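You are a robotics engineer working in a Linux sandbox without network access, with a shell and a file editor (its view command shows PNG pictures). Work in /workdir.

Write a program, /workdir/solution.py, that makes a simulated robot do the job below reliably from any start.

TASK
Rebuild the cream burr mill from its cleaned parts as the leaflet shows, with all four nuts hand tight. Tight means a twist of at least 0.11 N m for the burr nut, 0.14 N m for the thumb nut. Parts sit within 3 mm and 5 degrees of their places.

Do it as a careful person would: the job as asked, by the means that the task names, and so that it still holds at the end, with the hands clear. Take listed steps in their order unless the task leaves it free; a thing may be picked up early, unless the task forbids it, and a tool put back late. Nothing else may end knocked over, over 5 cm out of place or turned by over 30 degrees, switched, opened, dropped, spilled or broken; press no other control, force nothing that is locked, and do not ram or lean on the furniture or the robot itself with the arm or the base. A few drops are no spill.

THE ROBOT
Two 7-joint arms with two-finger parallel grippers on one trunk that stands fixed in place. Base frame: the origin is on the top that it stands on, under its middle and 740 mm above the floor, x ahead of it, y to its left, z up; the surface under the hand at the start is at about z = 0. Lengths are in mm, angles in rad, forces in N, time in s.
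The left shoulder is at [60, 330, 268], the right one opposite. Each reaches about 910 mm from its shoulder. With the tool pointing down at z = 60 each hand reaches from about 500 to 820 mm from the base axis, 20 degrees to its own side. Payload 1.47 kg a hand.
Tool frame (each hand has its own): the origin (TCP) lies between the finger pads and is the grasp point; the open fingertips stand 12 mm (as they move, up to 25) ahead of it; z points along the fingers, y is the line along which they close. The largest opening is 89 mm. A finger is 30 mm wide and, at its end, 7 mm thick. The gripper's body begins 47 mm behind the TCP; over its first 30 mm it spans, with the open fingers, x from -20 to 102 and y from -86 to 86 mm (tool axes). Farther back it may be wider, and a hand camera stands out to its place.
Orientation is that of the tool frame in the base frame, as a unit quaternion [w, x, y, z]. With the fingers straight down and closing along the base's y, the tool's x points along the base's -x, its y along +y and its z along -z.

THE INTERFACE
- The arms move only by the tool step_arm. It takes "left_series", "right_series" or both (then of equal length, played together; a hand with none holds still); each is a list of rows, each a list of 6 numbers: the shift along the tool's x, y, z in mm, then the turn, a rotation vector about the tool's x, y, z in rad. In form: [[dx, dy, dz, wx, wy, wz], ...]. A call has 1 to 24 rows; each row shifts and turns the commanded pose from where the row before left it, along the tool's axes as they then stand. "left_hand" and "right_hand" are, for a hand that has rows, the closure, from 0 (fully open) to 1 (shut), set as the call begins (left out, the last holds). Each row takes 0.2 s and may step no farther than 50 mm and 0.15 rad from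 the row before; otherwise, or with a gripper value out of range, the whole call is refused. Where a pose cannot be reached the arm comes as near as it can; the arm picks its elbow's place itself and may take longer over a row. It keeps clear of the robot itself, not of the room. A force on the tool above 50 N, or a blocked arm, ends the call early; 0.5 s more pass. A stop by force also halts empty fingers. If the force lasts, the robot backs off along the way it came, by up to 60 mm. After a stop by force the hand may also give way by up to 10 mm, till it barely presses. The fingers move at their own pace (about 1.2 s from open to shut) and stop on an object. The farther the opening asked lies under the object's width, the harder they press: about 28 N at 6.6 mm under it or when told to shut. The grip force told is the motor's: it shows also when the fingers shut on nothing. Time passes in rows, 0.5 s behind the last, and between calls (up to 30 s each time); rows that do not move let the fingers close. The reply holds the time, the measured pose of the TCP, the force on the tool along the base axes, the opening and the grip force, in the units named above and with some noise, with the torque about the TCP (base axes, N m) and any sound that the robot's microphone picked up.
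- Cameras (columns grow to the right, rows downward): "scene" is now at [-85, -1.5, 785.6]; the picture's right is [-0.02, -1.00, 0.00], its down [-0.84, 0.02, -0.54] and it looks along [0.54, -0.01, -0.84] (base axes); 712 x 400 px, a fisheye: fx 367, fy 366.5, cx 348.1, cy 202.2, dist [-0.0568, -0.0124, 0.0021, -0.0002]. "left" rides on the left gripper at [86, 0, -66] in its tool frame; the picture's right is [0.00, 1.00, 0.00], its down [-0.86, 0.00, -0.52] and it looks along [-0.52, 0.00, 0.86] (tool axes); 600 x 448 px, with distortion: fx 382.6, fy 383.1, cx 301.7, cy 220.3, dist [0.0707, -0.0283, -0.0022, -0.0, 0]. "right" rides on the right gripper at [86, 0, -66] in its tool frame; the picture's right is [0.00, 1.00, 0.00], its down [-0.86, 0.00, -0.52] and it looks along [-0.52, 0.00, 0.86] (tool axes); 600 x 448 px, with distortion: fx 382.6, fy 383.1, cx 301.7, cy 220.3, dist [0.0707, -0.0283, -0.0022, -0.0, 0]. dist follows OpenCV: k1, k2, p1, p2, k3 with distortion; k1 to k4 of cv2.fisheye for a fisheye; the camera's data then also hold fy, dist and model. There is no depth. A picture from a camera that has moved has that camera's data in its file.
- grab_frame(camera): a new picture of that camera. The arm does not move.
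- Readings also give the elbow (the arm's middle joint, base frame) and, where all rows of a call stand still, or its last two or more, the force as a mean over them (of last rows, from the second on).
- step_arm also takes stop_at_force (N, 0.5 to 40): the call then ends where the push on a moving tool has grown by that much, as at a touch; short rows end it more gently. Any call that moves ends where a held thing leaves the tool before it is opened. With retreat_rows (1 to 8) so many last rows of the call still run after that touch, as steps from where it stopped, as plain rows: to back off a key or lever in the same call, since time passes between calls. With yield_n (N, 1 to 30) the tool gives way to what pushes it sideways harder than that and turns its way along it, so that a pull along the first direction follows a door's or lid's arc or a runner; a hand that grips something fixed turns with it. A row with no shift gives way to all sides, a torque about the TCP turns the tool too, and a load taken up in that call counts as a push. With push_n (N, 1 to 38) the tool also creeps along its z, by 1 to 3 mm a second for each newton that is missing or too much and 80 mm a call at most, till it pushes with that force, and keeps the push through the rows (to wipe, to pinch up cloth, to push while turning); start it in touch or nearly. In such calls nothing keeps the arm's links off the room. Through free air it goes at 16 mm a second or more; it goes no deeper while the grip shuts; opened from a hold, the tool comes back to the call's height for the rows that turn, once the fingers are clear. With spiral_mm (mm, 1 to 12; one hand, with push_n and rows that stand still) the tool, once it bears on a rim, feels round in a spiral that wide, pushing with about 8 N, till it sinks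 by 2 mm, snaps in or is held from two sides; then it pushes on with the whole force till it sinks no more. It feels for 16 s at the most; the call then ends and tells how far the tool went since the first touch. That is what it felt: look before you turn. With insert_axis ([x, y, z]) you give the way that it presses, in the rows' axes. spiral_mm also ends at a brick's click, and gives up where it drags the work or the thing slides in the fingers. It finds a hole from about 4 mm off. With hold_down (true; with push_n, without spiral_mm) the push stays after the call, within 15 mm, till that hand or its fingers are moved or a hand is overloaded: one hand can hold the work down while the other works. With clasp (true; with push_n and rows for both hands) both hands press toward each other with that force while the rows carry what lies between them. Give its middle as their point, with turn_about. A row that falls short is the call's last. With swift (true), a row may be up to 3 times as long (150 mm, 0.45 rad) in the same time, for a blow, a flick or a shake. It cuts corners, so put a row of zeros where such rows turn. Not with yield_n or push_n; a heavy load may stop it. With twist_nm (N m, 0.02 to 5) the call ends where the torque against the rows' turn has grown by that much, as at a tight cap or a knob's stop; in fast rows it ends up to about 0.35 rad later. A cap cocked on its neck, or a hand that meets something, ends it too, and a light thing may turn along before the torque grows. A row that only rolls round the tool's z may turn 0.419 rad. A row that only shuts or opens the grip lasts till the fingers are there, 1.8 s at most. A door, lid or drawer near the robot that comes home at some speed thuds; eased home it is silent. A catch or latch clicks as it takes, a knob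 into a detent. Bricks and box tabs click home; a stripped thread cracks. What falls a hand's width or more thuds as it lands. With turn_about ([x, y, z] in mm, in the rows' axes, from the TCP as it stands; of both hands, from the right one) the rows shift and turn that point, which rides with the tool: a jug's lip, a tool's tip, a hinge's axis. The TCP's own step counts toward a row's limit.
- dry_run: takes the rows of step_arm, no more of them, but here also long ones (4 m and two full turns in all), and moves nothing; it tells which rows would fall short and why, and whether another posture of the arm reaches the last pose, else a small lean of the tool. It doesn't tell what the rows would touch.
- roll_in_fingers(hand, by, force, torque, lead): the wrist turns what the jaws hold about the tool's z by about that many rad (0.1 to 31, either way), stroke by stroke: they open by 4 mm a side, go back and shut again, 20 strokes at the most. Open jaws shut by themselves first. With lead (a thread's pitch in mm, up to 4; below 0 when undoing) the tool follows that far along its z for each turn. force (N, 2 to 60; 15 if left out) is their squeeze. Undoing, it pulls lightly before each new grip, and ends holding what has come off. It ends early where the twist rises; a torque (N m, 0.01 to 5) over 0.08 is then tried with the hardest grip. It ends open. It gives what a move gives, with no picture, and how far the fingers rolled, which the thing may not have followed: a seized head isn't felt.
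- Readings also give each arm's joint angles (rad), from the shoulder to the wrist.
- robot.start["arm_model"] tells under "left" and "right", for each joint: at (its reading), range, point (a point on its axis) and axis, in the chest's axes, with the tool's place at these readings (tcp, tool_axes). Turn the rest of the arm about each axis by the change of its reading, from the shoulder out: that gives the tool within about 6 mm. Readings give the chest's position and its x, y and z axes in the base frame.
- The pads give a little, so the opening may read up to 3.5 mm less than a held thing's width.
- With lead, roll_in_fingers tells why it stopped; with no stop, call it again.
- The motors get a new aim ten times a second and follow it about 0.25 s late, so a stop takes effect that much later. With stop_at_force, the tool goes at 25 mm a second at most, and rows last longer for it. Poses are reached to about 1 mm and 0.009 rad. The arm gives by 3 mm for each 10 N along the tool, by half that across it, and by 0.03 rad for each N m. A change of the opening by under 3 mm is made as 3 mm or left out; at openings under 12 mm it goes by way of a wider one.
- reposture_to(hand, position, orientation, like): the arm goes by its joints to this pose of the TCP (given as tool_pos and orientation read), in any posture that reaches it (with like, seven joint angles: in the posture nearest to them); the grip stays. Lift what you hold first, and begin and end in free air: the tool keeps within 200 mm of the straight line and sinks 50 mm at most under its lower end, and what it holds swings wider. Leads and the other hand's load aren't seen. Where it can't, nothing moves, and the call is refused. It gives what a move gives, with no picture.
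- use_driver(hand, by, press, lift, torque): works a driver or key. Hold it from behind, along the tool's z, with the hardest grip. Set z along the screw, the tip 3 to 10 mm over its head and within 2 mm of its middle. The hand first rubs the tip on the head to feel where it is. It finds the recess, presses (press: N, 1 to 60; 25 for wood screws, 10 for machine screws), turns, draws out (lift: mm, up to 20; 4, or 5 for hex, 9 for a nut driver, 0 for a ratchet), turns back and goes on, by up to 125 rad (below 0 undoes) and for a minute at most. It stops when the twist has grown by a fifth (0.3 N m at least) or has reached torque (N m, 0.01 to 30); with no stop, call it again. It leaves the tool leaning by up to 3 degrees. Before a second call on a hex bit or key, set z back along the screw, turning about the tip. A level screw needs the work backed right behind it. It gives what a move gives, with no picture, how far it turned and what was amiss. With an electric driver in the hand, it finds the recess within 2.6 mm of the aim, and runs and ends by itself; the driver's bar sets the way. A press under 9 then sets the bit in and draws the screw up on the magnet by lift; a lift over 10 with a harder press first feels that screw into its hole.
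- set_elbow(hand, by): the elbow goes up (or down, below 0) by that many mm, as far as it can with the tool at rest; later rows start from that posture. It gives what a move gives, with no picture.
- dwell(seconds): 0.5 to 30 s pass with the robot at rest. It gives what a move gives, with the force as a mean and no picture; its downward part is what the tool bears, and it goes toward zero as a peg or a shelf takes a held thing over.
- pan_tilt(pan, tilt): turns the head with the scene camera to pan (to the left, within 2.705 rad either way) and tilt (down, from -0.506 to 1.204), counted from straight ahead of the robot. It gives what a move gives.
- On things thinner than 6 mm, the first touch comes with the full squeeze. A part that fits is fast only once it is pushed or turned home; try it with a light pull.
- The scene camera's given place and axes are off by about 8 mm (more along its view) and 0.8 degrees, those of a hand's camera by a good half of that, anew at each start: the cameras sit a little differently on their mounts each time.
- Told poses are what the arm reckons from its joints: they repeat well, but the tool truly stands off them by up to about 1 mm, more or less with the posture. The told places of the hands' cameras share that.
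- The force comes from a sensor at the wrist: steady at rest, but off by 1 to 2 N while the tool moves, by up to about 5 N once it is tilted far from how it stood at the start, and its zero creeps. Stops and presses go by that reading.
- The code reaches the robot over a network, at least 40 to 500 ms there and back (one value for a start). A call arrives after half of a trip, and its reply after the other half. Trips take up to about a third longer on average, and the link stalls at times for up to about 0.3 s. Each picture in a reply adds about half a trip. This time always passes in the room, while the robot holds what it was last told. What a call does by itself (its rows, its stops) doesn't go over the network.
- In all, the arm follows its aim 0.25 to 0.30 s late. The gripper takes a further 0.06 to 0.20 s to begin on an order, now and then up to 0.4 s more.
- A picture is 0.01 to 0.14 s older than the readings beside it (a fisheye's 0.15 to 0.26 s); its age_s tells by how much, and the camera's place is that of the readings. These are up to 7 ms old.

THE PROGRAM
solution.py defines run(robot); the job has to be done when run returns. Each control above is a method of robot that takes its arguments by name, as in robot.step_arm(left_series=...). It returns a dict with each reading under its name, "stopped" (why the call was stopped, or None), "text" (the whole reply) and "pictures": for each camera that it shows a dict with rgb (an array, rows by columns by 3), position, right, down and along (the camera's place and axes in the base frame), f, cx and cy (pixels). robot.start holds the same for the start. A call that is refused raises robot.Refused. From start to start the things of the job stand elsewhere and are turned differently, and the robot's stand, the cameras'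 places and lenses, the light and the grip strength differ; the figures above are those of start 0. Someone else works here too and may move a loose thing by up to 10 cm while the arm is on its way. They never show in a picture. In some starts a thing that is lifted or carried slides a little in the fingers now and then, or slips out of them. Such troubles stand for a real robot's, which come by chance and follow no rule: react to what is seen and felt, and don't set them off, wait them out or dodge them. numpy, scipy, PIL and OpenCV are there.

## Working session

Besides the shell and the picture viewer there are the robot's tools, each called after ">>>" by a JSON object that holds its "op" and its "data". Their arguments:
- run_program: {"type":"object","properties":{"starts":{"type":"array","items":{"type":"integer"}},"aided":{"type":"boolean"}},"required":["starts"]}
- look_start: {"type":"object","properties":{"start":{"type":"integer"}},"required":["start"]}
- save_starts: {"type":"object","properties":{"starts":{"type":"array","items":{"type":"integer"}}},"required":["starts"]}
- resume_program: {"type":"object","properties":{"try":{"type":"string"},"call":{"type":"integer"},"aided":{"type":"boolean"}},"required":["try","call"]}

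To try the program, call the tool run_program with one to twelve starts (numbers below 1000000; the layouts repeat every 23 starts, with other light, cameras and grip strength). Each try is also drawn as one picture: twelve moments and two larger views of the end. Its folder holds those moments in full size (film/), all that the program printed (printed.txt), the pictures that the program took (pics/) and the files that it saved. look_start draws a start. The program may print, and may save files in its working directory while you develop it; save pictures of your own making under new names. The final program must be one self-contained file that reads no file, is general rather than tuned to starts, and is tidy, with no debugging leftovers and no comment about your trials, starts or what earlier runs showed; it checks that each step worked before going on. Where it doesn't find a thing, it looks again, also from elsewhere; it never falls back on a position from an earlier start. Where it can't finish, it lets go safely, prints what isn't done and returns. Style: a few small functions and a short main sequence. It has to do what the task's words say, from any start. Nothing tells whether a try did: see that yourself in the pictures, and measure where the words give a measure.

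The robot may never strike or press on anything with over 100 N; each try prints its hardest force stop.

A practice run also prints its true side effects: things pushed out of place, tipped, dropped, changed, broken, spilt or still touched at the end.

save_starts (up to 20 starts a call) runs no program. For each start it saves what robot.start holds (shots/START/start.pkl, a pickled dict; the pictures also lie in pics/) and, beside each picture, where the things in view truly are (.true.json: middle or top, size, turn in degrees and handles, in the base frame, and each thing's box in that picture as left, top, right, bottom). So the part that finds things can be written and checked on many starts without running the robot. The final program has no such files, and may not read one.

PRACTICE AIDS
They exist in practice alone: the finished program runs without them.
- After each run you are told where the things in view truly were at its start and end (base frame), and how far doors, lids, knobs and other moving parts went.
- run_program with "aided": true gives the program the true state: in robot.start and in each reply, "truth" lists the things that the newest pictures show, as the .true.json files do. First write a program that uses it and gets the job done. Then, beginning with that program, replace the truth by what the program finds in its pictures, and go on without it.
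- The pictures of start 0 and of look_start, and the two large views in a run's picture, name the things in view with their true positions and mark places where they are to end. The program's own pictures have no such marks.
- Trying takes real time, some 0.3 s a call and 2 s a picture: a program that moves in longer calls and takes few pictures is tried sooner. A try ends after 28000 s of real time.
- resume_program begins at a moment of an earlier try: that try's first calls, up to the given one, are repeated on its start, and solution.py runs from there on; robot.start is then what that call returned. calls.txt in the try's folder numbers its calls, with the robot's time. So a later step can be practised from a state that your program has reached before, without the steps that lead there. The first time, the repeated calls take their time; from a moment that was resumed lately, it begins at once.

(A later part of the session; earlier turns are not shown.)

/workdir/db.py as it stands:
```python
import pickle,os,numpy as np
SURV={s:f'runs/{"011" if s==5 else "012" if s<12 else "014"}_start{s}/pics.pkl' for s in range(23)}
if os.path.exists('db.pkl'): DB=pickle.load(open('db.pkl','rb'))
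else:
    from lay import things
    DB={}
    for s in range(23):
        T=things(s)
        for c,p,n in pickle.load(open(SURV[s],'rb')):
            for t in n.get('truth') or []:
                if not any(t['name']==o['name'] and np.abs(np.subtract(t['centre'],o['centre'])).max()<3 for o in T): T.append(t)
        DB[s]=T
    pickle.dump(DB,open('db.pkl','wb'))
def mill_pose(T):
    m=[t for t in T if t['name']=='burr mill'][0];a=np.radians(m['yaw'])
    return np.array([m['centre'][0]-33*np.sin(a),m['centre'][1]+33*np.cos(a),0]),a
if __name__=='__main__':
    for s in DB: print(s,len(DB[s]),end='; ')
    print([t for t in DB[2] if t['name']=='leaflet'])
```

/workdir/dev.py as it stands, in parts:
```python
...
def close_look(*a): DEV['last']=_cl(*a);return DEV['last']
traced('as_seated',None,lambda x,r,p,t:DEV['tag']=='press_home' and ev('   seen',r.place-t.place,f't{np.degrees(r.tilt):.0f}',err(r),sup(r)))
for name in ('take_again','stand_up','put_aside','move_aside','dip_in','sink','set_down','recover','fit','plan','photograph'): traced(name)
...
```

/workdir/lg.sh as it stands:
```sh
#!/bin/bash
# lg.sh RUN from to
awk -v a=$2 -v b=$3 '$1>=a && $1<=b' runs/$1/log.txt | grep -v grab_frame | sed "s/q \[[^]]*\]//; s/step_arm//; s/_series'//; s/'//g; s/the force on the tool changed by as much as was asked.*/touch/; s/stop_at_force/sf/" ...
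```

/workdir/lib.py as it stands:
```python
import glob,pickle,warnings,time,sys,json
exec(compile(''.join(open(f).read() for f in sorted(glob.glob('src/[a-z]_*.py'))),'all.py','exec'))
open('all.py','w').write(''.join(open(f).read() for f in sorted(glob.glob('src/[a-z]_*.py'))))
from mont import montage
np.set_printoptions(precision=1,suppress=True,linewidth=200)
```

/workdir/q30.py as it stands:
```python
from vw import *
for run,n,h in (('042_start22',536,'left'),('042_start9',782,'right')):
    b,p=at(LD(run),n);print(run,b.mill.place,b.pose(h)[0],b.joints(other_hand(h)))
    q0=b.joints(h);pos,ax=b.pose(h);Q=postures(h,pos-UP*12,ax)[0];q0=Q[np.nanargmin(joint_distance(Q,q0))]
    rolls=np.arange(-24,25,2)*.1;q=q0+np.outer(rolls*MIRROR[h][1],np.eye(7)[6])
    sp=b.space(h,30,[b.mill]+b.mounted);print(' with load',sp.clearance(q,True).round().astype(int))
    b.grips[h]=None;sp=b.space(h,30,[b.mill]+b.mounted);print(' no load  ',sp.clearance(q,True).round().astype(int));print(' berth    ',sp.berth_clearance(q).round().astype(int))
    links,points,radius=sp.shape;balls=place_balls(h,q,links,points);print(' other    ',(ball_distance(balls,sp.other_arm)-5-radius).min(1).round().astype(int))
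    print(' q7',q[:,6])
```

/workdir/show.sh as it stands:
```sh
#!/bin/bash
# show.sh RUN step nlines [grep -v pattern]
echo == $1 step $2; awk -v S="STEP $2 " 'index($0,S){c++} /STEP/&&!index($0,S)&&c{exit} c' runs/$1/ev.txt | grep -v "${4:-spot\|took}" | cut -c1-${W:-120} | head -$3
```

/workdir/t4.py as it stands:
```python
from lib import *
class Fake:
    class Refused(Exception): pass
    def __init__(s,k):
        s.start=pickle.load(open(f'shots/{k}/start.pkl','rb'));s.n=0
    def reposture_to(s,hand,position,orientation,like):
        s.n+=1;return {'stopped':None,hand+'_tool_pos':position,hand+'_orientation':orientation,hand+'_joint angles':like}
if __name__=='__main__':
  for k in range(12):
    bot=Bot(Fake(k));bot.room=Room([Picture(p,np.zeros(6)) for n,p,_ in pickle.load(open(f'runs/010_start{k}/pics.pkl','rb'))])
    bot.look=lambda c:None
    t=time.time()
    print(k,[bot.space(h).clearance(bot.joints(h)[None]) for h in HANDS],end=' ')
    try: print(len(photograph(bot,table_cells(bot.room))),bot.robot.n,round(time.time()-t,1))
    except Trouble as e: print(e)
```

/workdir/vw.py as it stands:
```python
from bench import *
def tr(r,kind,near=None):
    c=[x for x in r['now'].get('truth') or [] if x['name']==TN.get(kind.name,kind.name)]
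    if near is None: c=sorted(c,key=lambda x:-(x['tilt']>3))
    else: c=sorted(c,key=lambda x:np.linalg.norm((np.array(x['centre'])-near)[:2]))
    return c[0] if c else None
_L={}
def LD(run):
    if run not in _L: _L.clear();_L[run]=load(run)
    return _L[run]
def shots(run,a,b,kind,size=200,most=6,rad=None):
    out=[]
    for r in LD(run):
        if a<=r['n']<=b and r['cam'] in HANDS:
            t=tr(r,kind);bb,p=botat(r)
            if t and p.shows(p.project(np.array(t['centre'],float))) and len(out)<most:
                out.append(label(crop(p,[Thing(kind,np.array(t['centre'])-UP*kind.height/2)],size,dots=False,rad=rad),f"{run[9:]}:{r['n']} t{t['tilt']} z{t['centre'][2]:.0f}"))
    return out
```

```bash
cd /workdir; cat src/g_*.py; cat f2.py; cat pv.py | head -60; cat sim.py | head -60
```

```text
# ---------------------------------------------------------------- matching shapes to pictures

ON_TABLE = np.array([20.0, 20.0, 0.0, 0.0, 0.0, 0.3])  # how far a pose may be off, along and about its axes
MOUNT_PLAY = np.array([3.0, 3.0, 4.5, 0.005, 0.005, 0.005])
FINGER_OUTLINE = np.array([  # straight pieces of an open finger's outline as its camera sees it, in the tool frame
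    [(14.3, 52.15, 0), (14.3, 52.15, 8)], [(14.3, 47.7, 10.5), (14.3, 50.3, 10.5)],
    [(-9.7, 44.4, 10.16), (8.3, 44.4, 10.16)], [(-14.7, 44.4, -5), (-14.7, 44.4, 7)]])


def fingers(position, axes, gap):
    """A hand's fingers as a thing, to tell what they hide."""
    tip, inner = fingertip(gap), gap / 2
    parts = [(15, 0, 8, tip - 70, tip - 1), (11, 0, 14.5, tip - 70, tip - 12), (15, 0, 30, tip - 75, tip - 50)]
    prisms = [slab(x, *sorted([side * (inner + a), side * (inner + b)]), low, high)
              for side in (-1, 1) for x, a, b, low, high in parts]
    return Thing(Kind("fingers", 60, 70, prisms), position, axes)


class HandPicture(Picture):
    """A picture by a hand's camera; it is blind where the fingers or the robot's other parts (as balls) show."""

    def __init__(self, data, mount, hand, fingers, robot):
        super().__init__(data, mount)
        self.hand, self.told_place, self.fingers, self.robot = hand, fingers.at(EYE), fingers, robot

    @cached_property
    def blind(self):
        return self.covered([self.fingers], 5) | self.behind(self.robot)


def mount_from_fingers(pictures):
    """How a hand's camera sits on its mount, from the dark outline that its open fingers leave in all its pictures."""
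    light = np.percentile([p.soft.mean(-1) for p in pictures], 75, 0)
    dark = light < np.percentile(light[-120:], [8, 55]) @ (0.6, 0.4)
    outside = cv2.GaussianBlur(np.where(dark, 0.5 - distance_to(~dark), distance_to(dark) - 0.5).astype(float), (0, 0), 1)
    points = np.linspace(FINGER_OUTLINE[:, 0], FINGER_OUTLINE[:, 1], 8).reshape(-1, 3)
    points = pictures[-1].fingers.at(np.vstack([points, points * (1, -1, 1)]))

    def misses(x):
        return np.r_[map_coordinates(outside, pictures[-1].project(points, x * MOUNT_PLAY).T[::-1], order=1, mode="nearest"), x]

    fit = least_squares(misses, np.zeros(6), loss="soft_l1")
    if np.percentile(np.abs(fit.fun[:-6]), 85) > 1.2:
        raise Trouble("the fingers do not show clearly")
    return fit.x * MOUNT_PLAY


def drawn(picture, thing):
    """The thing's edge points that should show: in its own frame, in the picture, and their normals there."""
    eye = picture.camera()[0]
    points, along = thing.edges(eye)
    for screen in picture.screens:
        shown = ~screen.hides(thing.at(points), eye)
        points, along = (points[shown], along[shown]) if shown.sum() > 10 else (points, along)
    uv = picture.project(thing.at(points))
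    normal = unit(picture.project(thing.at(points + 0.2 * along)) - uv)[:, ::-1] * (1, -1)
    return points, uv, normal


def doubled(normal):
    return np.stack([normal[..., 0] ** 2 - normal[..., 1] ** 2, 2 * normal[..., 0] * normal[..., 1]], -1)


def support(picture, thing):
    """How well the picture bears out the thing's edges (0 to 1), and the share of them that is in view."""
    _, uv, normal = drawn(picture, thing)
    shown = picture.shows(uv)
    ridges = (picture.sample(uv[None], picture.ridges)[0] * doubled(normal)).sum(1)
    return ridges[shown].sum() / max(shown.sum(), 1), shown.mean()


def nearest_edges(picture, thing, reach):
    """For the thing's edge points: the picture's edge across each, within reach pixels, and how clear it is."""
    points, uv, normal = drawn(picture, thing)
    steps = np.arange(-reach - 1, reach + 1.1, 0.5)
    across = uv[:, None] + steps[:, None] * normal[:, None]
    slopes = picture.sample(across, picture.slopes)
    height = np.sqrt(np.maximum(slopes[..., 0] + (slopes[..., 1:] * doubled(normal)[:, None]).sum(-1), 0) / 2)
    before, at, after = height[:, :-2], height[:, 1:-1], height[:, 2:]
    clear = (at > before) * (at >= after) * at ** 2 / (slopes[:, 1:-1, 0] + picture.sample(uv[:, None], picture.faint))
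    best = np.arange(len(uv)), (clear * np.sqrt(at) / (1 + (steps[1:-1] / reach) ** 2)).argmax(1)
    shift = steps[1:-1][best[1]] + 0.25 * ((before - after) / np.minimum(before - 2 * at + after, -1e-6))[best]
    good = picture.shows(across).all(1) & (clear[best] > 0.3)
    return points[good], (uv + shift[:, None] * normal)[good], normal[good], clear[best][good]


def fitted(thing, pictures, play, reaches=(4, 2.5, 1.5)):
    """The thing, moved till its edges lie on the pictures'."""
    scale = np.r_[play[:5], play[5] * (thing.kind.alike < 24)]
    free, x = np.diag(scale)[scale > 0], np.zeros((scale > 0).sum())

    def misses(x, found):
        moved = thing.moved(x @ free)
        return np.concatenate([((p.project(moved.at(points)) - uv) * normal).sum(1)
                               for p, (points, uv, normal, _) in zip(pictures, found)])

    for reach in reaches:
        found = [nearest_edges(p, thing.moved(x @ free), reach) for p in pictures]
        miss, clear = misses(x, found), np.concatenate([f[3] for f in found])
        slope = np.stack([misses(x + 0.01 * step, found) - miss for step in np.eye(len(x))], 1) / 0.01
        step = np.zeros(len(x))
        for _ in range(6):
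            weighted = slope.T * clear / (1 + ((miss + slope @ step) / (0.4 * reach)) ** 2) * 0.3
            step = -np.linalg.solve(weighted @ slope + np.eye(len(x)), weighted @ miss + x)
        x += step
    return thing.moved(x @ free)


def best_shift(picture, thing, centres):
    """Tries the thing with its middle at each of these pixels: the best one's support, and the thing moved there."""
    _, uv, normal = drawn(picture, thing)
    thin = slice(None, None, len(uv) // 100 + 1)
    tried = centres[:, None].astype(np.float32) + (uv - picture.project(thing.middle))[thin].astype(np.float32)
    shown = picture.shows(tried)
    scores = np.einsum("ijk,jk,ij->i", picture.sample(tried, picture.ridges), doubled(normal[thin]), shown)
    scores /= np.maximum(shown.sum(1), 0.7 * shown.shape[1])
    middle = picture.onto_level(centres[scores.argmax()], thing.middle[2])
    return scores.max(), replace(thing, place=thing.place + middle - thing.middle)


def around(uv, reach, step=1.0):
    return level_grid(uv, reach, step).reshape(-1, 3)[:, :2]


from sim import *
from multiprocessing import Pool
def one(s):
    bot=world(s);out=[];t0=time.time();hs=''
    if len(bot.loose)!=15: return
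    if crowding(bot.mill)>0:
        m=roomier_place(bot);r=table_reaches(bot,bot.mill,MILL_HOLDS)[:2]
        for p in bot.loose:
            if distance_from(m,[p])<30: t=table_reaches(bot,p,leaning_holds(p.kind))[0];out.append(f'aside {p.kind.name} {t.cost:.1f} {t.hold.pitch}');p.place=free_spots(bot,p)[0]
        out.append(f'SHIFT {crowding(bot.mill):.0f}->{crowding(m):.0f} {m.place-bot.mill.place} {[(x.hand[0],round(x.cost,1)) for x in r]}');bot.mill=m
    for st in STEPS:
        part=min((p for p in bot.loose if p.kind is st.kind),key=lambda p:apart(p,bot.mill))
        def cl(r,seat):
            if seat: sp=bot.space(r.hand,st.kind.width+8,[bot.mill]+bot.mounted,r.thing.place)
            else: sp=bot.space(r.hand,opening(r.hold.gap(st.kind)),[part],part.place)
            q=postures(r.hand,*tool_for(r.thing,r.hold.grip(st.kind)))[0];q=q[np.nanargmin(joint_distance(q,r.posture))][None]
            c,b=sp.clearance(q,True)[0],sp.berth_clearance(q)[0]
            if c<6: out.append(f'<{st.kind.name[:5]} {"seat" if seat else "pick"} clear {c:.0f} berth {b:.0f}>')
        try:
            take,leave=plan(bot,part,st);cl(take,0)
            if leave.thing.place[2]==0:
                out.append(f'{st.kind.name[:5]}:{take.hand[0]} p{take.hold.pitch}{"X" if take.hold.width else ""} c{take.cost:.1f}')
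                part.place,part.axes=leave.thing.place,leave.thing.axes;take,leave=plan(bot,part,st);assert leave.thing.place[2]>0
            hs+=take.hand[0];cl(leave,1)
            if take.cost+leave.cost>3.2: out.append(f'[{st.kind.name[:5]} {take.cost:.1f}+{leave.cost:.1f}]')
        except Trouble as e: out.append(f'!!{st.kind.name}');hs+='!'
        bot.loose.remove(part);bot.done.append(st)
    print(s,hs,' '.join(out),f'{time.time()-t0:.0f}s',flush=True)
if __name__=='__main__': Pool(2).map(one,[int(a) for a in sys.argv[1:]] or range(23),1)
from sim import *
def crop(pic,things,size=260,gamma=.6,pad=1.35,dots=True,centre=None,rad=None):
    t=things[0];eye=pic.camera()[0];c=t.at((0,0,t.kind.height/2)) if centre is None else centre
    uv=pic.project(c);r=(rad or np.hypot(t.kind.radius,t.kind.height/2)*pad)*pic.data['f']/((c-eye)@pic.camera()[1][:,2]);k=size/2/r
    M=np.array([[k,0,size/2-k*uv[0]],[0,k,size/2-k*uv[1]]])
    im=cv2.warpAffine(pic.rgb[...,::-1].copy(),M,(size,size),flags=cv2.INTER_CUBIC);im=(255*(im/255.)**gamma).astype(np.uint8)
    if dots:
        for t in things:
            for p in pic.project(t.at(t.edges(eye)[0]))@M[:,:2].T+M[:,2]:
                if np.abs(p).max()<5000: cv2.circle(im,(int(p[0]*8),int(p[1]*8)),7,(0,255,0),-1,cv2.LINE_AA,3)
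    return im
def label(im,s): cv2.putText(im,s,(3,12),0,0.4,(0,255,255),1);return im
def pose_of(n,h):
    w,x,y,z=n[h+'_orientation'];return np.array(n[h+'_tool_pos']),Rotation.from_quat([x,y,z,w]).as_matrix()
CAM=np.array([[0,1,0],[-0.856,0,-0.517],[-0.517,0,0.856]]).T
def mkpic(p,mount=None,gap=89,n=None,h=None):
    pic=Picture(p,np.zeros(6) if mount is None else mount.copy());ax=pic.told_axes@CAM.T;u,_,v=np.linalg.svd(ax);ax=u@v
    pic.tool=pic.told_place-ax@EYE,ax
    if n is not None:
        gap=n[h+'_finger_gap'];pic.tool=np.array(n[h+'_tool_pos']),ax;pic.told_place=pic.tool[0]+ax@EYE
    pic.gap=gap;pic.blind=pic.covered([fingers(*pic.tool,gap)],3);return pic
from lib import *
from db import *
from t4 import Fake
KIND={k.name:k for k in (MILL,LEAFLET,CUP,CHUTE,SWEEPER,CONE,BURR_NUT,SPACER,CARRIER,THUMB_NUT,RING_BURR,TUBE,STOPPER)}
KIND['burr mill']=MILL;KIND['bean tube stopper']=STOPPER
_R={}
def room_of(s):
    if not _R and os.path.exists('rooms.pkl'): _R.update(pickle.load(open('rooms.pkl','rb')))
    if s not in _R:
        _R[s]=Room([Picture(p,np.zeros(6)) for c,p,n in pickle.load(open(SURV[s],'rb'))[:5]]).__dict__;pickle.dump(_R,open('rooms.pkl','wb'))
    r=Room.__new__(Room);r.__dict__.update(_R[s]);return r
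def true_things(T):
    out=[]
    for t in T:
        k=KIND[t['name']];th=Thing(k,np.array([*t['centre'][:2],0.]),turn(2,np.radians(t['yaw'])))
        if k is MILL: th.place=th.at((0,33.3,0))
        if k is CARRIER: th.place=th.at((0,-9,0))
        out.append(th)
    return out
def world(s):
    bot=Bot(Fake(s));bot.room=room_of(s);bot.room.unknown=45;T=true_things(DB[s])
    bot.mill=[t for t in T if t.kind is MILL][0];bot.leaflet=[t for t in T if t.kind is LEAFLET][0];bot.loose=[t for t in T if t.kind not in(MILL,LEAFLET)]
    return bot
```

```bash
cd /workdir; sed -i "s/traced('as_seated',None,lambda x,r,p,t:/traced('as_seated',None,lambda x,r,p,t,*a:/" dev.py; head -20 lib.py bench.py | cut -c1-200; python3 q30.py; ./lg.sh 042_start22 530 560 | cut -c1-170; ./lg.sh 042_start9 780 800 | cut -c1-170
```

```text
==> lib.py <==
import glob,pickle,warnings,time,sys,json
exec(compile(''.join(open(f).read() for f in sorted(glob.glob('src/[a-z]_*.py'))),'all.py','exec'))
open('all.py','w').write(''.join(open(f).read() for f in sorted(glob.glob('src/[a-z]_*.py'))))
from mont import montage
np.set_printoptions(precision=1,suppress=True,linewidth=200)

==> bench.py <==
# held sequences from aided runs: (run, hand, kind, [records]) with true in-hand pose
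from rp import *
import glob,os
TN={'stopper':'bean tube stopper','mill':'burr mill'}
def truth_of(rec,kind,near):
    c=[x for x in rec['now'].get('truth') or [] if x['name']==TN.get(kind.name,kind.name)]
    return min(c,key=lambda x:np.linalg.norm(np.array(x['centre'])-near)) if c else None
def sequences(run):
    P=load(run);out=[];cur={}
    for i,r in enumerate(P):
        h=r['cam']
        if h not in HANDS: continue
        if r['tag']=='take': cur[h]=[r];out.append(cur[h])
        elif r['tag']=='check_grip' and h in cur and r['state']['grips'][h]: cur[h].append(r)
    return [s for s in out if len(s)>1]
def pose(rec,h):
    n=rec['now'];w,x,y,z=n[h+'_orientation'];return np.array(n[h+'_tool_pos']),Rotation.from_quat([x,y,z,w]).as_matrix()
if __name__=='__main__':
  for run in sorted(glob.glob('runs/'+sys.argv[1]+'_*')):
    run=os.path.basename(run)
042_start22 [ 154.3 -200.3    0. ] [ 110.1 -199.6  212.1] [ 2.  -0.4  0.   1.1  0.   0.6 -0. ]
 with load [ 10  11  10  11  15  21  12   6   3   2   5  11  19   1 -19 -21 -25 -25 -21 -17   4  18  10   5   2]
 no load   [ 10  11  10  11  15  21  12   6   3   2   5  11  19   1 -19 -21 -25 -25 -21 -17   4  18  10   5   2]
 berth     [ 10  11  10  11  15  21  12   6   3   2   5  11  19   1 -19 -21 -21 -21 -21 -17   4  18  10   5   2]
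 other     [ 27  26  28  32  37  40  34  30  28  28  29  33  34  15  -2 -17 -25 -25 -15   0  17  35  33  29  27]
 q7 [ 2.8  2.6  2.4  2.2  2.   1.8  1.6  1.4  1.2  1.   0.8  0.6  0.4  0.2  0.  -0.2 -0.4 -0.6 -0.8 -1.  -1.2 -1.4 -1.6 -1.8 -2. ]
042_start9 [228.6 283.2   0. ] [192.  309.7 213. ] [ 1.4 -0.5  0.   1.1  0.   0.6 -0. ]
 with load [  3   3   2   5   9  11   3  -2  -5  -4   0   7  11 -10 -21 -26 -33 -29 -21 -15   6   9   2  -3  -5]
 no load   [  3   3   2   5   9  11   3  -2  -5  -4   0   7  11 -10 -21 -26 -33 -29 -21 -15   6   9   2  -3  -5]
 berth     [  3   3   2   5   9  11   3  -2  -5  -4   0   7  11 -10 -21 -26 -23 -26 -21 -15   6   9   2  -3  -5]
 other     [ 19  20  22  27  33  31  26  22  21  21  24  27  23   4 -13 -26 -33 -29 -16   0  18  27  25  22  20]
 q7 [-4.8 -4.6 -4.4 -4.2 -4.  -3.8 -3.6 -3.4 -3.2 -3.  -2.8 -2.6 -2.4 -2.2 -2.  -1.8 -1.6 -1.4 -1.2 -1.  -0.8 -0.6 -0.4 -0.2 -0. ]
530 996.5  {left: (5, [-23.74, 62.58, -52.26, 0.0, 0.0, -0.21])} [  2.  -64.7 288.7] F [ 0.1  0.2 -0.1] Tz -0.02 gap 21.2 27.5  
531 998.2  {left: (4, [-5.39, 54.52, 26.46, 0.0, 0.0, -0.21])} [ -2.5  -9.9 261.8] F [-0.2  0.2  0.1] Tz -0.01 gap 21.2 27.0  
532 1000.0  {left: (4, [-22.69, 48.82, 25.02, -0.01, -0.0, -0.21])} [ -0.5  44.  236.3] F [-0.1  0.1  0. ] Tz -0.01 gap 21.2 27.0  
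534 1001.7  {left: (1, [-0.8, -1.13, -0.0, -0.01, 0.0, 0.01]), sf: 6} [ -0.5  43.5 236.5] F [ 0.1  0.1 -0.4] Tz -0.02 gap 21.2 27.1  
535 1003.6  {left: (3, [-0.67, -0.22, 24.34, -0.0, -0.0, -0.0]), sf: 6} [  0.7  44.2 212.1] F [ 0.   0.  -0.1] Tz -0.02 gap 21.2 26.6  
537 1005.6  {left: (1, [0.87, -0.1, 9.95, -0.0, -0.0, -0.0]), sf: 6} [  0.   43.2 201.6] F [ 0.1 -0.2  0.1] Tz -0.01 gap 21.2 27.0  
538 1008.5  {left: (12, [-0.11, -0.13, 16.85, 0.0, 0.0, 0.0]), sf: 4} [ -0.2  43.5 190.7] F [-0.4  0.   0.2] Tz -0.02 gap 21.2 26.8  stopped in row 10 (left hand): touch
539 1009.6  {left: (1, [0.0, 0.0, 0.0, 0.0, 0.0, 0.1]), twist_nm: 0.12} [ -0.3  43.5 190.7] F [0.1 0.2 0.1] Tz -0.01 gap 21.2 27.5  
540 1011.2  {left: (3, [0.0, 0.0, 0.01, 0.0, 0.0, -0.19]), left_hand: 0.6629213483146068} [ -0.6  43.6 190.4] F [0.  0.6 0.2] Tz -0.02 gap 30.4 0.0  
541 1012.7  {left: (1, [0.0, 0.0, 0.0, 0.0, 0.0, 0.0]), left_hand: 0.8539325842696629} [ -0.5  43.2 190.4] F [0.  0.5 0.1] Tz -0.01 gap 22.0 23.6  
542 1013.8  {left: (1, [0.0, 0.0, 0.0, 0.0, 0.0, 0.2]), twist_nm: 0.12} [ -0.6  43.3 190.4] F [ 0.4 -0.2  0.2] Tz -0.01 gap 22.0 23.2  
543 1015.7  {left: (3, [0.0, 0.0, 0.03, 0.0, 0.0, -0.2]), left_hand: 0.6629213483146068} [ -0.5  43.1 191.2] F [-0.1  0.3  0.3] Tz -0.02 gap 29.9 0.1  
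544 1017.7  {left: (1, [0.0, 0.0, 0.0, 0.0, 0.0, 0.0]), left_hand: 0.8539325842696629} [ -0.6  43.2 190.3] F [0.  0.2 0.5] Tz -0.01 gap 21.5 27.6  
545 1018.8  {left: (1, [0.0, 0.0, 0.0, 0.0, 0.0, 0.2]), twist_nm: 0.12} [ -0.7  43.3 190.3] F [-0.2 -0.4  0.4] Tz 0.0 gap 21.5 27.7  
546 1020.4  {left: (3, [0.0, 0.0, 0.02, 0.0, 0.0, -0.2]), left_hand: 0.6629213483146068} [ -0.3  43.5 190.9] F [-0.3 -0.1  0.8] Tz -0.03 gap 29.6 0.1  
547 1022.6  {left: (1, [0.0, 0.0, 0.0, 0.0, 0.0, 0.0]), left_hand: 0.8539325842696629} [ -0.3  43.4 191.2] F [-0.1  0.5  0.4] Tz -0.04 gap 21.5 26.8  
548 1023.7  {left: (1, [0.0, 0.0, 0.0, 0.0, 0.0, 0.2]), twist_nm: 0.12} [ -0.3  43.4 191.2] F [0.  0.1 0.4] Tz -0.01 gap 21.5 27.5  
549 1025.5  {left: (3, [0.0, 0.0, 0.02, 0.0, 0.0, -0.19]), left_hand: 0.6629213483146068} [ -0.4  43.1 191.1] F [0.1 0.1 0.2] Tz -0.02 gap 30.4 0.0  
550 1027.2  {left: (1, [0.0, 0.0, 0.0, 0.0, 0.0, 0.0]), left_hand: 0.8539325842696629} [ -0.5  43.2 191. ] F [-0.1 -0.2  0. ] Tz -0.01 gap 22.0 23.2  
551 1028.3  {left: (1, [0.0, 0.0, 0.0, 0.0, 0.0, 0.2]), twist_nm: 0.12} [ -0.6  43.3 191. ] F [ 0.1 -0.1  0.6] Tz -0.02 gap 22.0 23.4  
552 1030.2  {left: (3, [0.0, 0.0, 0.03, 0.0, 0.0, -0.2]), left_hand: 0.6629213483146068} [ -0.6  43.  190.9] F [0.1 0.1 0.1] Tz -0.02 gap 29.9 0.1  
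553 1032.4  {left: (1, [0.0, 0.0, 0.0, 0.0, 0.0, 0.0]), left_hand: 0.8539325842696629} [ -0.5  43.2 190.8] F [0.  0.2 0.1] Tz 0.0 gap 21.5 27.4  
554 1033.4  {left: (1, [0.0, 0.0, 0.0, 0.0, 0.0, 0.2]), twist_nm: 0.12} [ -0.6  43.3 190.7] F [-0.3  0.  -0.1] Tz 0.0 gap 21.5 26.7  
555 1035.3  {left: (3, [0.0, 0.0, 0.03, 0.0, 0.0, -0.2]), left_hand: 0.6629213483146068} [ -0.7  43.6 190.6] F [-0.1  0.  -0.2] Tz -0.01 gap 29.6 0.0  
556 1036.8  {left: (1, [0.0, 0.0, 0.0, 0.0, 0.0, 0.0]), left_hand: 0.8539325842696629} [ -0.4  43.3 190.5] F [0.8 0.8 0.3] Tz -0.02 gap 21.5 22.8  
557 1037.8  {left: (1, [0.0, 0.0, 0.0, 0.0, 0.0, 0.2]), twist_nm: 0.12} [ -0.5  43.3 190.5] F [0.  0.3 0.1] Tz 0.0 gap 21.5 22.4  
558 1039.5  {left: (3, [0.0, 0.0, 0.02, 0.0, 0.0, -0.2]), left_hand: 0.6629213483146068} [ -0.6  43.5 190.5] F [-0.4  0.1  0.6] Tz 0.0 gap 29.9 0.2  
559 1041.0  {left: (1, [0.0, 0.0, 0.0, 0.0, 0.0, 0.0]), left_hand: 0.8539325842696629} [ -0.5  43.2 190.4] F [-0.1  0.4  0. ] Tz 0.0 gap 22.0 23.0  
560 1042.0  {left: (1, [0.0, 0.0, 0.0, 0.0, 0.0, 0.2]), twist_nm: 0.12} [ -0.6  43.3 190.4] F [-0.3 -0.3 -0.1] Tz 0.0 gap 22.0 22.6  
780 1402.0  {right: (3, [-0.07, 0.03, 23.2, -0.0, -0.01, 0.0]), sf: 6} [ -1.3  44.3 212.8] F [ 0.9 -0.5 -0.6] Tz -0.01 gap 22.0 27.3  
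781 1403.0  {right: (1, [-0.83, 0.61, -0.3, 0.0, -0.0, 0.0]), sf: 6} [  0.1  45.2 213. ] F [ 0.8 -0.4 -0.5] Tz -0.01 gap 22.0 27.6  
783 1404.5  {right: (1, [0.43, -0.74, 9.9, -0.0, 0.0, -0.01]), sf: 6} [ -0.5  43.9 203.1] F [ 0.7 -0.4 -0.6] Tz -0.01 gap 22.0 27.5  
784 1406.7  {right: (12, [0.02, 0.04, 17.4, 0.0, 0.0, 0.0]), sf: 4} [ -0.8  44.5 196.9] F [ 0.7 -0.5 -0.6] Tz -0.02 gap 22.0 27.5  stopped in row 8 (right hand): touch
785 1412.8  {right: (6, [0.0, 0.0, 0.0, 0.0, 0.0, 0.0]), push_n: 8, spiral_mm: 3} [ -1.9  44.1 190.4] F [ 0.3 -0.3 -0.3] Tz -0.02 gap 22.0 27.7  the right tool went since
786 1414.4  {right: (4, [0.11, -0.08, 4.72, 0.0, 0.0, 0.0]), sf: 4} [ -1.9  44.1 190.4] F [0.8 0.  0.1] Tz -0.03 gap 22.0 27.3  stopped in row 4 (right hand): touch
787 1415.3  {right: (1, [0.0, 0.0, 0.0, 0.0, 0.0, 0.0]), twist_nm: 0.12} [ -1.9  44.1 190.4] F [ 0.9  0.  -0.1] Tz -0.03 gap 22.0 27.1  
788 1416.8  {right: (3, [0.0, 0.0, 0.0, 0.0, 0.0, 0.0]), right_hand: 0.6629213483146068} [ -1.9  44.1 190.4] F [ 0.9 -0.3 -0.2] Tz -0.01 gap 30.0 0.0  
789 1418.1  {right: (1, [0.0, 0.0, 0.0, 0.0, 0.0, 0.0]), right_hand: 0.8539325842696629} [ -1.9  44.1 190.4] F [ 1.  -0.2 -0.2] Tz -0.01 gap 22.0 22.5  
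790 1419.0  {right: (1, [0.0, 0.0, 0.0, 0.0, 0.0, 0.0]), twist_nm: 0.12} [ -1.9  44.1 190.4] F [ 0.9 -0.1 -0.2] Tz -0.01 gap 22.0 23.0  
791 1420.6  {right: (3, [0.0, 0.0, 0.0, 0.0, 0.0, 0.0]), right_hand: 0.6629213483146068} [ -1.9  44.1 190.4] F [ 0.9 -0.2 -0.2] Tz -0.01 gap 30.0 0.0  
792 1421.9  {right: (1, [0.0, 0.0, 0.0, 0.0, 0.0, 0.0]), right_hand: 0.8539325842696629} [ -1.9  44.1 190.4] F [ 0.9 -0.2 -0.1] Tz -0.01 gap 22.0 22.6  
793 1422.9  {right: (1, [0.0, 0.0, 0.0, 0.0, 0.0, 0.0]), twist_nm: 0.12} [ -1.9  44.1 190.4] F [ 1.  -0.2 -0.1] Tz -0.01 gap 22.0 22.4  
794 1424.4  {right: (3, [0.0, 0.0, 0.0, 0.0, 0.0, 0.0]), right_hand: 0.6629213483146068} [ -1.9  44.1 190.3] F [ 1.  -0.3 -0.3] Tz -0.01 gap 30.0 0.1  
795 1425.8  {right: (1, [0.0, 0.0, 0.0, 0.0, 0.0, 0.0]), right_hand: 0.8539325842696629} [ -1.9  44.1 190.4] F [ 0.9 -0.3 -0.2] Tz -0.01 gap 22.0 22.3  
796 1426.7  {right: (1, [0.0, 0.0, 0.0, 0.0, 0.0, 0.0]), twist_nm: 0.12} [ -1.9  44.1 190.4] F [ 1.1 -0.2 -0.3] Tz -0.01 gap 22.0 21.8  
797 1428.4  {right: (3, [0.0, 0.0, 0.0, 0.0, 0.0, 0.0]), right_hand: 0.6629213483146068} [ -1.8  44.1 190.3] F [ 1.  -0.3 -0.3] Tz -0.01 gap 30.0 0.1  
798 1429.7  {right: (1, [0.0, 0.0, 0.0, 0.0, 0.0, 0.0]), right_hand: 0.8539325842696629} [ -1.8  44.1 190.3] F [ 0.9 -0.2 -0.2] Tz 0.0 gap 22.0 22.0  
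799 1430.7  {right: (1, [0.0, 0.0, 0.0, 0.0, 0.0, 0.0]), twist_nm: 0.12} [ -1.8  44.1 190.3] F [ 1.  -0.2 -0.1] Tz 0.0 gap 22.0 22.3  
800 1432.2  {right: (3, [0.0, 0.0, 0.0, 0.0, 0.0, 0.0]), right_hand: 0.6629213483146068} [ -1.8  44.1 190.3] F [ 1.  -0.3 -0.1] Tz -0.01 gap 30.0 0.1  
```

```bash
cd /workdir; ./show.sh 042_start3 14 22; ./show.sh 042_start7 14 22; grep -n "dip_in" runs/04[012]*/ev.txt | cut -c1-100
```

```text
== 042_start3 step 14
1250 STEP 14 stopper t=1973 real=2513
1250  take left pitch 0.0 cost 0.1 [437.3 297.4]
1268   grip [0. 0. 0.] t0 e(-0.3,0.6,0.9) 0.54/0.65
1268   mill [-0.2 -0.2  0. ] e(-1.1,-0.3,0.0) y0.1 0.56/0.38 seat [ 1.3 -0.4 -0.2]
1270   grip [0. 0. 0.] t0 e(0.4,0.2,0.3) 0.47/0.65
1270   mill [ 0.1 -0.1  0. ] e(-1.0,-0.4,0.0) y0.0 0.65/0.38 seat [ 1.2 -0.4 -0.2]
1274   grip [-0.3  1.3 -0.3] t4 e(-0.6,1.2,1.5) TILT4 0.65/0.64
1274   x dip_in it has caught on the rim
1276   grip [0. 0. 0.] t3 e(-0.2,1.5,1.5) TILT3 0.46/0.64
1276   mill [0.2 0.2 0. ] e(-0.8,-0.2,0.0) y0.0 0.68/0.38 seat [1.1 0.8 0. ]
1278   grip [0. 0. 0.] t0 e(0.1,1.0,-0.8) 0.56/0.63
1278   mill [-0.1 -0.1  0. ] e(-0.9,-0.3,0.0) y0.1 0.71/0.38 seat [ 1.7  1.6 -0. ]
1280   x fit the hand met something
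1280   x carry_out the hand met something
1287   x set_down the hand met something
1287   x put_aside the hand met something
1327 found 11 []
1327 survey 11 pics, missing []
1327 STEP 14 stopper t=2082 real=2654
1336   x set_down the hand met something
1336   x put_aside the hand met something
1336   x carry_out the hand met something
== 042_start7 step 14
722 STEP 14 stopper t=1422 real=2136
722  take right pitch 0.0 cost 0.4 [424.1 234.1]
744   grip [0. 0. 0.] t0 e(-0.9,-0.7,0.3) 0.28/0.65
744   mill [-0.5 -0.4  0. ] e(-4.1,-2.2,0.0) y0.0 0.59/0.39 seat [ 1.5  0.8 -0. ]
746   grip [0. 0. 0.] t0 e(-0.6,-0.6,0.2) 0.40/0.66
746   mill [ 0.2 -0.2  0. ] e(-3.9,-2.4,0.0) y0.1 0.45/0.41 seat [ 1.5  1.1 -0. ]
750   grip [-2.3 -0.8 -0.5] t4 e(-2.7,-1.0,1.6) TILT3 0.57/0.65
750   x dip_in it has caught on the rim
752   grip [ 0.  0. -0.] t4 e(-3.3,-0.5,0.7) TILT2 0.38/0.65
752   mill [0.1 0.4 0. ] e(-3.8,-2.0,0.0) y0.1 0.59/0.40 seat [-1.5 -1.8  0. ]
754   grip [0. 0. 0.] t0 e(-2.2,-0.7,0.1) TILT2 0.39/0.65
754   mill [-0.   0.1  0. ] e(-3.8,-1.8,0.0) y0.0 0.66/0.38 seat [-0.7 -1.5 -0. ]
760   grip [0.8 0.3 1.7] t3 e(-0.4,-0.5,2.2) TILT3 0.51/0.64
760   x dip_in it has caught on the rim
762   grip [0. 0. 0.] t2 e(-1.1,-0.5,1.9) TILT4 0.42/0.64
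762   mill [0.  0.3 0. ] e(-3.8,-1.5,0.0) y0.0 0.68/0.39 seat [ 2.8  0.3 -0.1]
764   grip [0. 0. 0.] t0 e(-1.1,0.0,1.2) TILT2 0.35/0.63
764   mill [-0.1  0.1  0. ] e(-3.9,-1.5,0.0) y0.1 0.60/0.40 seat [ 3.2  0.2 -0.2]
769   grip [0. 0. 0.] t1 e(-1.0,-0.3,1.4) TILT2 0.48/0.64
769   x dip_in it has caught on the rim
770   x fit it has caught on the rim
770   x carry_out it has caught on the rim
runs/040_start18/ev.txt:200:727   x dip_in it has caught on the rim
runs/040_start18/ev.txt:220:769   x dip_in it has caught on the rim
runs/040_start18/ev.txt:225:776   x dip_in the hand met something
runs/040_start20/ev.txt:194:655   x dip_in it has caught on the rim
runs/040_start20/ev.txt:200:664   x dip_in it has caught on the rim
runs/042_start3/ev.txt:200:703   x dip_in it has caught on the rim
runs/042_start3/ev.txt:361:1274   x dip_in it has caught on the rim
runs/042_start4/ev.txt:186:655   x dip_in it has caught on the rim
runs/042_start7/ev.txt:230:750   x dip_in it has caught on the rim
runs/042_start7/ev.txt:236:760   x dip_in it has caught on the rim
runs/042_start7/ev.txt:242:769   x dip_in it has caught on the rim
```

```bash
cd /workdir; W=190 ./lg.sh 042_start3 1271 1280; echo; W=190 ./lg.sh 042_start7 747 770; echo; sed -n 192,204p runs/042_start3/ev.txt | cut -c1-110; W=190 ./lg.sh 042_start3 700 706; sed -n 184,192p runs/042_start4/ev.txt | cut -c1-110;  W=190 ./lg.sh 042_start4 652 658; for f in 040_start18:200 040_start20:194; do sed -n "$((${f#*:}-2)),$((${f#*:}+7))p" runs/${f%:*}/ev.txt | cut -c1-110; done
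```

```text
1271 1999.3  {left: (1, [0.42, -0.01, 9.3, 0.0, -0.0, 0.0]), sf: 6} [ -0.4   1.4 274.9] F [0.5 0.4 0.1] Tz 0.03 gap 19.6 22.3  
1272 2000.2  {left: (1, [1.38, 0.16, -0.11, 0.01, -0.07, 0.0]), sf: 6} [  1.2   1.2 275.5] F [0.6 0.2 0.1] Tz 0.03 gap 19.6 22.6  
1273 2004.8  {left: (20, [-0.53, -0.14, 10.39, -0.01, 0.07, -0.0]), sf: 14} [  1.1   1.5 268.5] F [ 0.7 -0.9  5.6] Tz 0.03 gap 19.6 22.1  
1275 2006.8  {left: (5, [-0.13, 0.06, -22.5, 0.0, 0.0, 0.0]), sf: 12} [ -0.5   1.1 287.5] F [ 0.7  0.4 -1.7] Tz 0.02 gap 19.6 22.3  
1277 2008.2  {left: (1, [-2.44, -0.7, 2.54, 0.0, 0.06, -0.0]), sf: 6} [ -3.2   2.  285.2] F [ 0.6  0.4 -1.6] Tz 0.02 gap 19.6 22.5  
1279 2010.1  {left: (2, [-0.86, -0.04, 10.21, -0.0, 0.01, 0.01]), sf: 6} [ -2.5   1.8 278.3] F [ 0.6  0.5 -1.5] Tz 0.02 gap 19.6 22.1  stopped in row 2 (left hand): touch
1280 2011.6  {left: (1, [1.17, 0.17, -19.25, 0.0, 0.0, 0.0]), sf: 10} [ -2.6   1.4 298. ] F [ 0.6  0.5 -1.6] Tz 0.01 gap 19.6 22.2  

747 1465.3  {right: (2, [0.03, -0.67, 10.2, -0.0, -0.0, -0.0]), sf: 6} [ -0.4   1.3 273.7] F [-0.4 -0.1 -0.5] Tz 0.02 gap 20.0 22.8  
748 1466.4  {right: (1, [1.18, -0.19, -0.6, -0.0, -0.07, 0.01]), sf: 6} [ -1.    2.9 274.3] F [-0.2  0.4 -1. ] Tz 0.02 gap 20.0 21.7  
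749 1471.3  {right: (20, [-0.71, 0.42, 9.88, 0.0, 0.07, -0.0]), sf: 14} [ -0.8   2.7 267.9] F [2.  0.1 4. ] Tz 0.02 gap 20.0 22.1  
751 1474.1  {right: (5, [0.14, -0.02, -22.37, 0.0, 0.0, 0.0]), sf: 12} [ -0.7   1.2 287. ] F [ 0.   0.1 -2.7] Tz 0.01 gap 20.0 22.2  
753 1476.2  {right: (1, [-4.27, 1.57, 2.7, -0.0, 0.08, -0.0]), sf: 6} [  1.6  -2.7 284.4] F [ 0.   0.1 -2.4] Tz 0.02 gap 20.0 22.7  
755 1478.5  {right: (2, [-0.55, -0.53, 10.1, 0.0, 0.01, -0.0]), sf: 6} [ -0.1  -2.5 276.6] F [-1.4  0.5  2.3] Tz 0.02 gap 20.0 22.1  
756 1479.6  {right: (1, [-0.16, 1.32, 2.31, 0.0, -0.0, 0.01]), sf: 6} [  0.9  -2.3 276.5] F [-2.3  1.6  5.8] Tz 0.05 gap 20.0 22.6  
757 1480.7  {right: (1, [-1.33, 0.32, 1.73, -0.0, 0.06, -0.0]), sf: 6} [  1.7  -4.  275.6] F [-3.2  0.4  6.6] Tz 0.04 gap 20.0 22.5  
758 1481.8  {right: (1, [0.31, -0.52, 1.0, -0.0, -0.0, 0.0]), sf: 6} [  1.4  -3.4 275.2] F [-2.8  0.6  7.7] Tz 0.03 gap 20.0 22.4  
759 1486.7  {right: (20, [-0.57, -0.18, 10.27, -0.0, -0.07, 0.0]), sf: 14} [  1.4  -1.1 269.8] F [-3.1 -0.5 14.4] Tz 0.03 gap 20.0 22.4  
761 1489.3  {right: (4, [1.66, 0.07, -18.7, 0.0, 0.0, 0.0]), sf: 12} [  1.7  -2.5 277.5] F [ 0.3  0.4 -2.7] Tz 0.02 gap 20.0 22.1  
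763 1491.5  {right: (1, [5.18, -1.4, -4.78, 0.0, -0.03, -0.0]), sf: 6} [  0.6   2.4 282.8] F [ 0.4  0.  -2.7] Tz 0.02 gap 20.0 22.4  
765 1493.8  {right: (2, [-0.41, 0.08, 10.15, 0.0, 0.0, -0.0]), sf: 6} [  0.5   2.2 272.5] F [ 0.   0.2 -2.6] Tz 0.01 gap 20.0 21.7  
766 1495.0  {right: (1, [-0.55, 0.34, -0.46, 0.0, 0.07, -0.0]), sf: 6} [  0.9   0.4 272.9] F [-2.  -0.8 -1.6] Tz 0.02 gap 20.0 22.4  
767 1496.2  {right: (1, [1.17, -0.15, 0.08, -0.0, 0.0, 0.0]), sf: 6} [  0.8   2.7 273.4] F [-2.7 -1.4 -2.7] Tz 0.01 gap 20.0 22.5  
768 1501.0  {right: (20, [-1.27, -0.07, 10.13, 0.0, -0.07, 0.0]), sf: 14} [  1.2   4.9 271. ] F [-1.  -2.8  9.9] Tz 0.01 gap 20.0 22.6  
770 1504.0  {right: (2, [1.56, -0.03, -26.54, 0.0, 0.0, 0.0]), sf: 10} [  1.    2.9 289.6] F [ 0.2  0.  -3.2] Tz 0.02 gap 20.0 22.5  

684   spot 0.2 e(-0.2,-0.2,0.0) 0.47/1.00 c0.90
686   spot 0.3 e(-0.4,0.4,-0.0) 0.44/0.84 c0.98
687  took 48.5 26.5 [-0.2  0.3  0.4]
696   grip [ 0.  0. -0.] t1 e(0.1,0.1,0.1) 0.42/0.84
696   mill [-0.1  1.3  0. ] e(-0.6,0.9,0.0) y-0.2 0.76/0.35 seat [ 0.4 -0.6  0.1]
699   grip [0. 0. 0.] t0 e(-0.6,-0.9,-0.3) 0.43/0.85
699   mill [-0. -0.  0.] e(-0.6,0.9,0.0) y-0.2 0.75/0.35 seat [ 0.3 -0.5  0.2]
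703   grip [0.7 1.5 1. ] t5 e(0.9,1.7,3.1) TILT3 0.47/0.78
703   x dip_in it has caught on the rim
705   grip [ 0.  0. -0.] t5 e(0.3,1.6,3.0) TILT3 0.38/0.79
705   mill [ 0.3 -0.   0. ] e(-0.4,0.8,0.0) y-0.2 0.75/0.37 seat [ 0.2 -0.5  0.1]
707   grip [-0.3 -0.3  0.5] t0 e(0.3,0.5,2.6) TILT2 0.47/0.78
707   mill [-0.2 -0.2  0. ] e(-0.6,0.6,0.0) y-0.1 0.72/0.28 seat [ 0.5 -0.4  0.1]
700 1171.5  {right: (1, [1.01, 0.2, 9.69, -0.0, 0.0, -0.0]), sf: 6} [  6.3  -3.6 216.9] F [-0.8  0.2 -1.4] Tz 0.0 gap 48.5 26.8  
701 1172.9  {right: (2, [0.84, 0.46, 18.02, 0.0, -0.07, -0.0]), sf: 6} [  6.   -3.2 198.8] F [-0.8  0.  -1.1] Tz 0.03 gap 48.5 26.6  
702 1177.5  {right: (20, [0.11, 0.3, 10.27, 0.0, 0.07, 0.01]), sf: 14} [  6.5  -3.1 190.8] F [-2.7 -2.6  2.5] Tz -0.03 gap 47.9 25.6  
704 1180.4  {right: (9, [-0.24, -0.24, -40.85, 0.0, 0.0, 0.0]), sf: 12} [  6.6  -2.7 228.7] F [-0.6  0.2 -1.6] Tz 0.0 gap 47.9 26.1  
706 1181.7  {right: (1, [1.07, -0.33, 2.42, -0.0, -0.08, -0.0]), sf: 6} [  5.7  -2.4 226.3] F [-0.6  0.4 -1.4] Tz 0.02 gap 47.9 25.7  
651   mill [-0.2  0.   0. ] e(0.8,-0.2,0.0) y0.3 0.49/0.32 seat [-0.9  0.6  0.3]
655   grip [-1.8  0.1  0.4] t5 e(-0.3,0.9,2.1) TILT4 0.50/0.74
655   x dip_in it has caught on the rim
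657   grip [ 0.  0. -0.] t5 e(-0.0,0.8,2.6) TILT4 0.39/0.79
657   mill [0.3 0.2 0. ] e(1.0,-0.0,0.0) y0.3 0.61/0.31 seat [-0.6  0.5  0.2]
659   grip [0. 0. 0.] t0 e(0.6,0.2,1.1) TILT1 0.48/0.79
659   mill [-0.1  0.   0. ] e(0.9,-0.0,0.0) y0.3 0.50/0.28 seat [-0.6  0.5  0.3]
663   grip [0. 0. 0.] t0 e(0.5,0.6,1.0) TILT1 0.39/0.73
664   lower [ -0.5   0.3 146.8] F [-0.6 -0.6  0. ]
652 1172.0  {right: (1, [-0.37, -0.31, 9.7, 0.01, -0.01, -0.01]), sf: 6} [ -7.5  -3.2 215.8] F [-0.4 -0.2 -1.5] Tz -0.03 gap 48.0 20.2  
653 1173.5  {right: (2, [1.49, 0.07, 18.8, -0.0, -0.07, -0.0]), sf: 6} [ -8.9  -3.2 197.1] F [-0.5 -0.3 -1.7] Tz -0.02 gap 48.0 19.5  
654 1178.2  {right: (20, [0.01, -0.74, 9.45, -0.0, 0.07, 0.0]), sf: 14} [ -7.1  -3.3 189.3] F [ 2.5 -0.8  2.5] Tz 0.0 gap 48.0 20.1  
656 1181.4  {right: (9, [-0.67, 0.18, -41.89, 0.0, 0.0, 0.0]), sf: 12} [ -7.5  -3.6 229.8] F [-0.3 -0.3 -1.4] Tz -0.03 gap 48.0 19.9  
658 1183.1  {right: (1, [1.18, 0.21, 5.23, 0.01, -0.09, 0.0]), sf: 6} [ -9.4  -4.2 224.6] F [-0.5 -0.1 -1.9] Tz -0.03 gap 48.0 19.4  
722   mill [0.1 0.  0. ] e(0.6,-0.3,0.0) y0.5 0.74/0.44 seat [-0.1 -0.2  0.3]
727   grip [-1.5  1.   0.1] t5 e(-0.1,-0.0,3.2) TILT5 0.49/0.82
727   x dip_in it has caught on the rim
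729   grip [ 0. -0. -0.] t6 e(0.3,0.0,3.1) TILT5 0.46/0.84
729   mill [ 0.3 -0.3  0. ] e(0.9,-0.6,0.0) y0.5 0.73/0.44 seat [-0.  -0.2  0.2]
731   grip [0. 0. 0.] t0 e(0.9,-0.9,-0.1) TILT1 0.48/0.84
731   mill [-0.2  0.2  0. ] e(0.6,-0.4,0.0) y0.5 0.67/0.45 seat [-0.  -0.3  0.2]
735   grip [ 0. -0.  0.] t0 e(0.7,-0.5,0.5) TILT1 0.52/0.81
736   lower [ -0.2  -0.4 146.3] F [-0.2 -0.5  0.3]
739   seat ring  [-0.3  0.1 -0.1] t1 0.62/1.00 0.61/1.00 true e(1.0,-0.2,0.6)
651   mill [-0.2  0.   0. ] e(0.1,-1.3,0.0) y-0.1 0.42/0.44 seat [0.  0.4 0.6]
655   grip [1.8 0.4 0.4] t5 e(-0.1,-0.7,2.9) TILT4 0.54/0.80
655   x dip_in it has caught on the rim
657   grip [0. 0. 0.] t5 e(-0.3,-0.5,2.1) TILT5 0.28/0.83
657   mill [-0.1  0.   0. ] e(-0.0,-1.2,0.0) y-0.0 0.41/0.44 seat [-0.3  0.4  0.4]
659   grip [0. 0. 0.] t0 e(-1.5,-0.7,0.6) TILT1 0.33/0.82
659   mill [-0.4 -0.   0. ] e(-0.4,-1.2,0.0) y-0.1 0.26/0.35 seat [0.2 0.5 0.9]
664   grip [1.7 0.5 0.4] t6 e(0.5,-0.7,2.5) TILT3 0.48/0.79
664   x dip_in it has caught on the rim
666   grip [0. 0. 0.] t6 e(0.0,-0.5,2.6) TILT3 0.44/0.82
```

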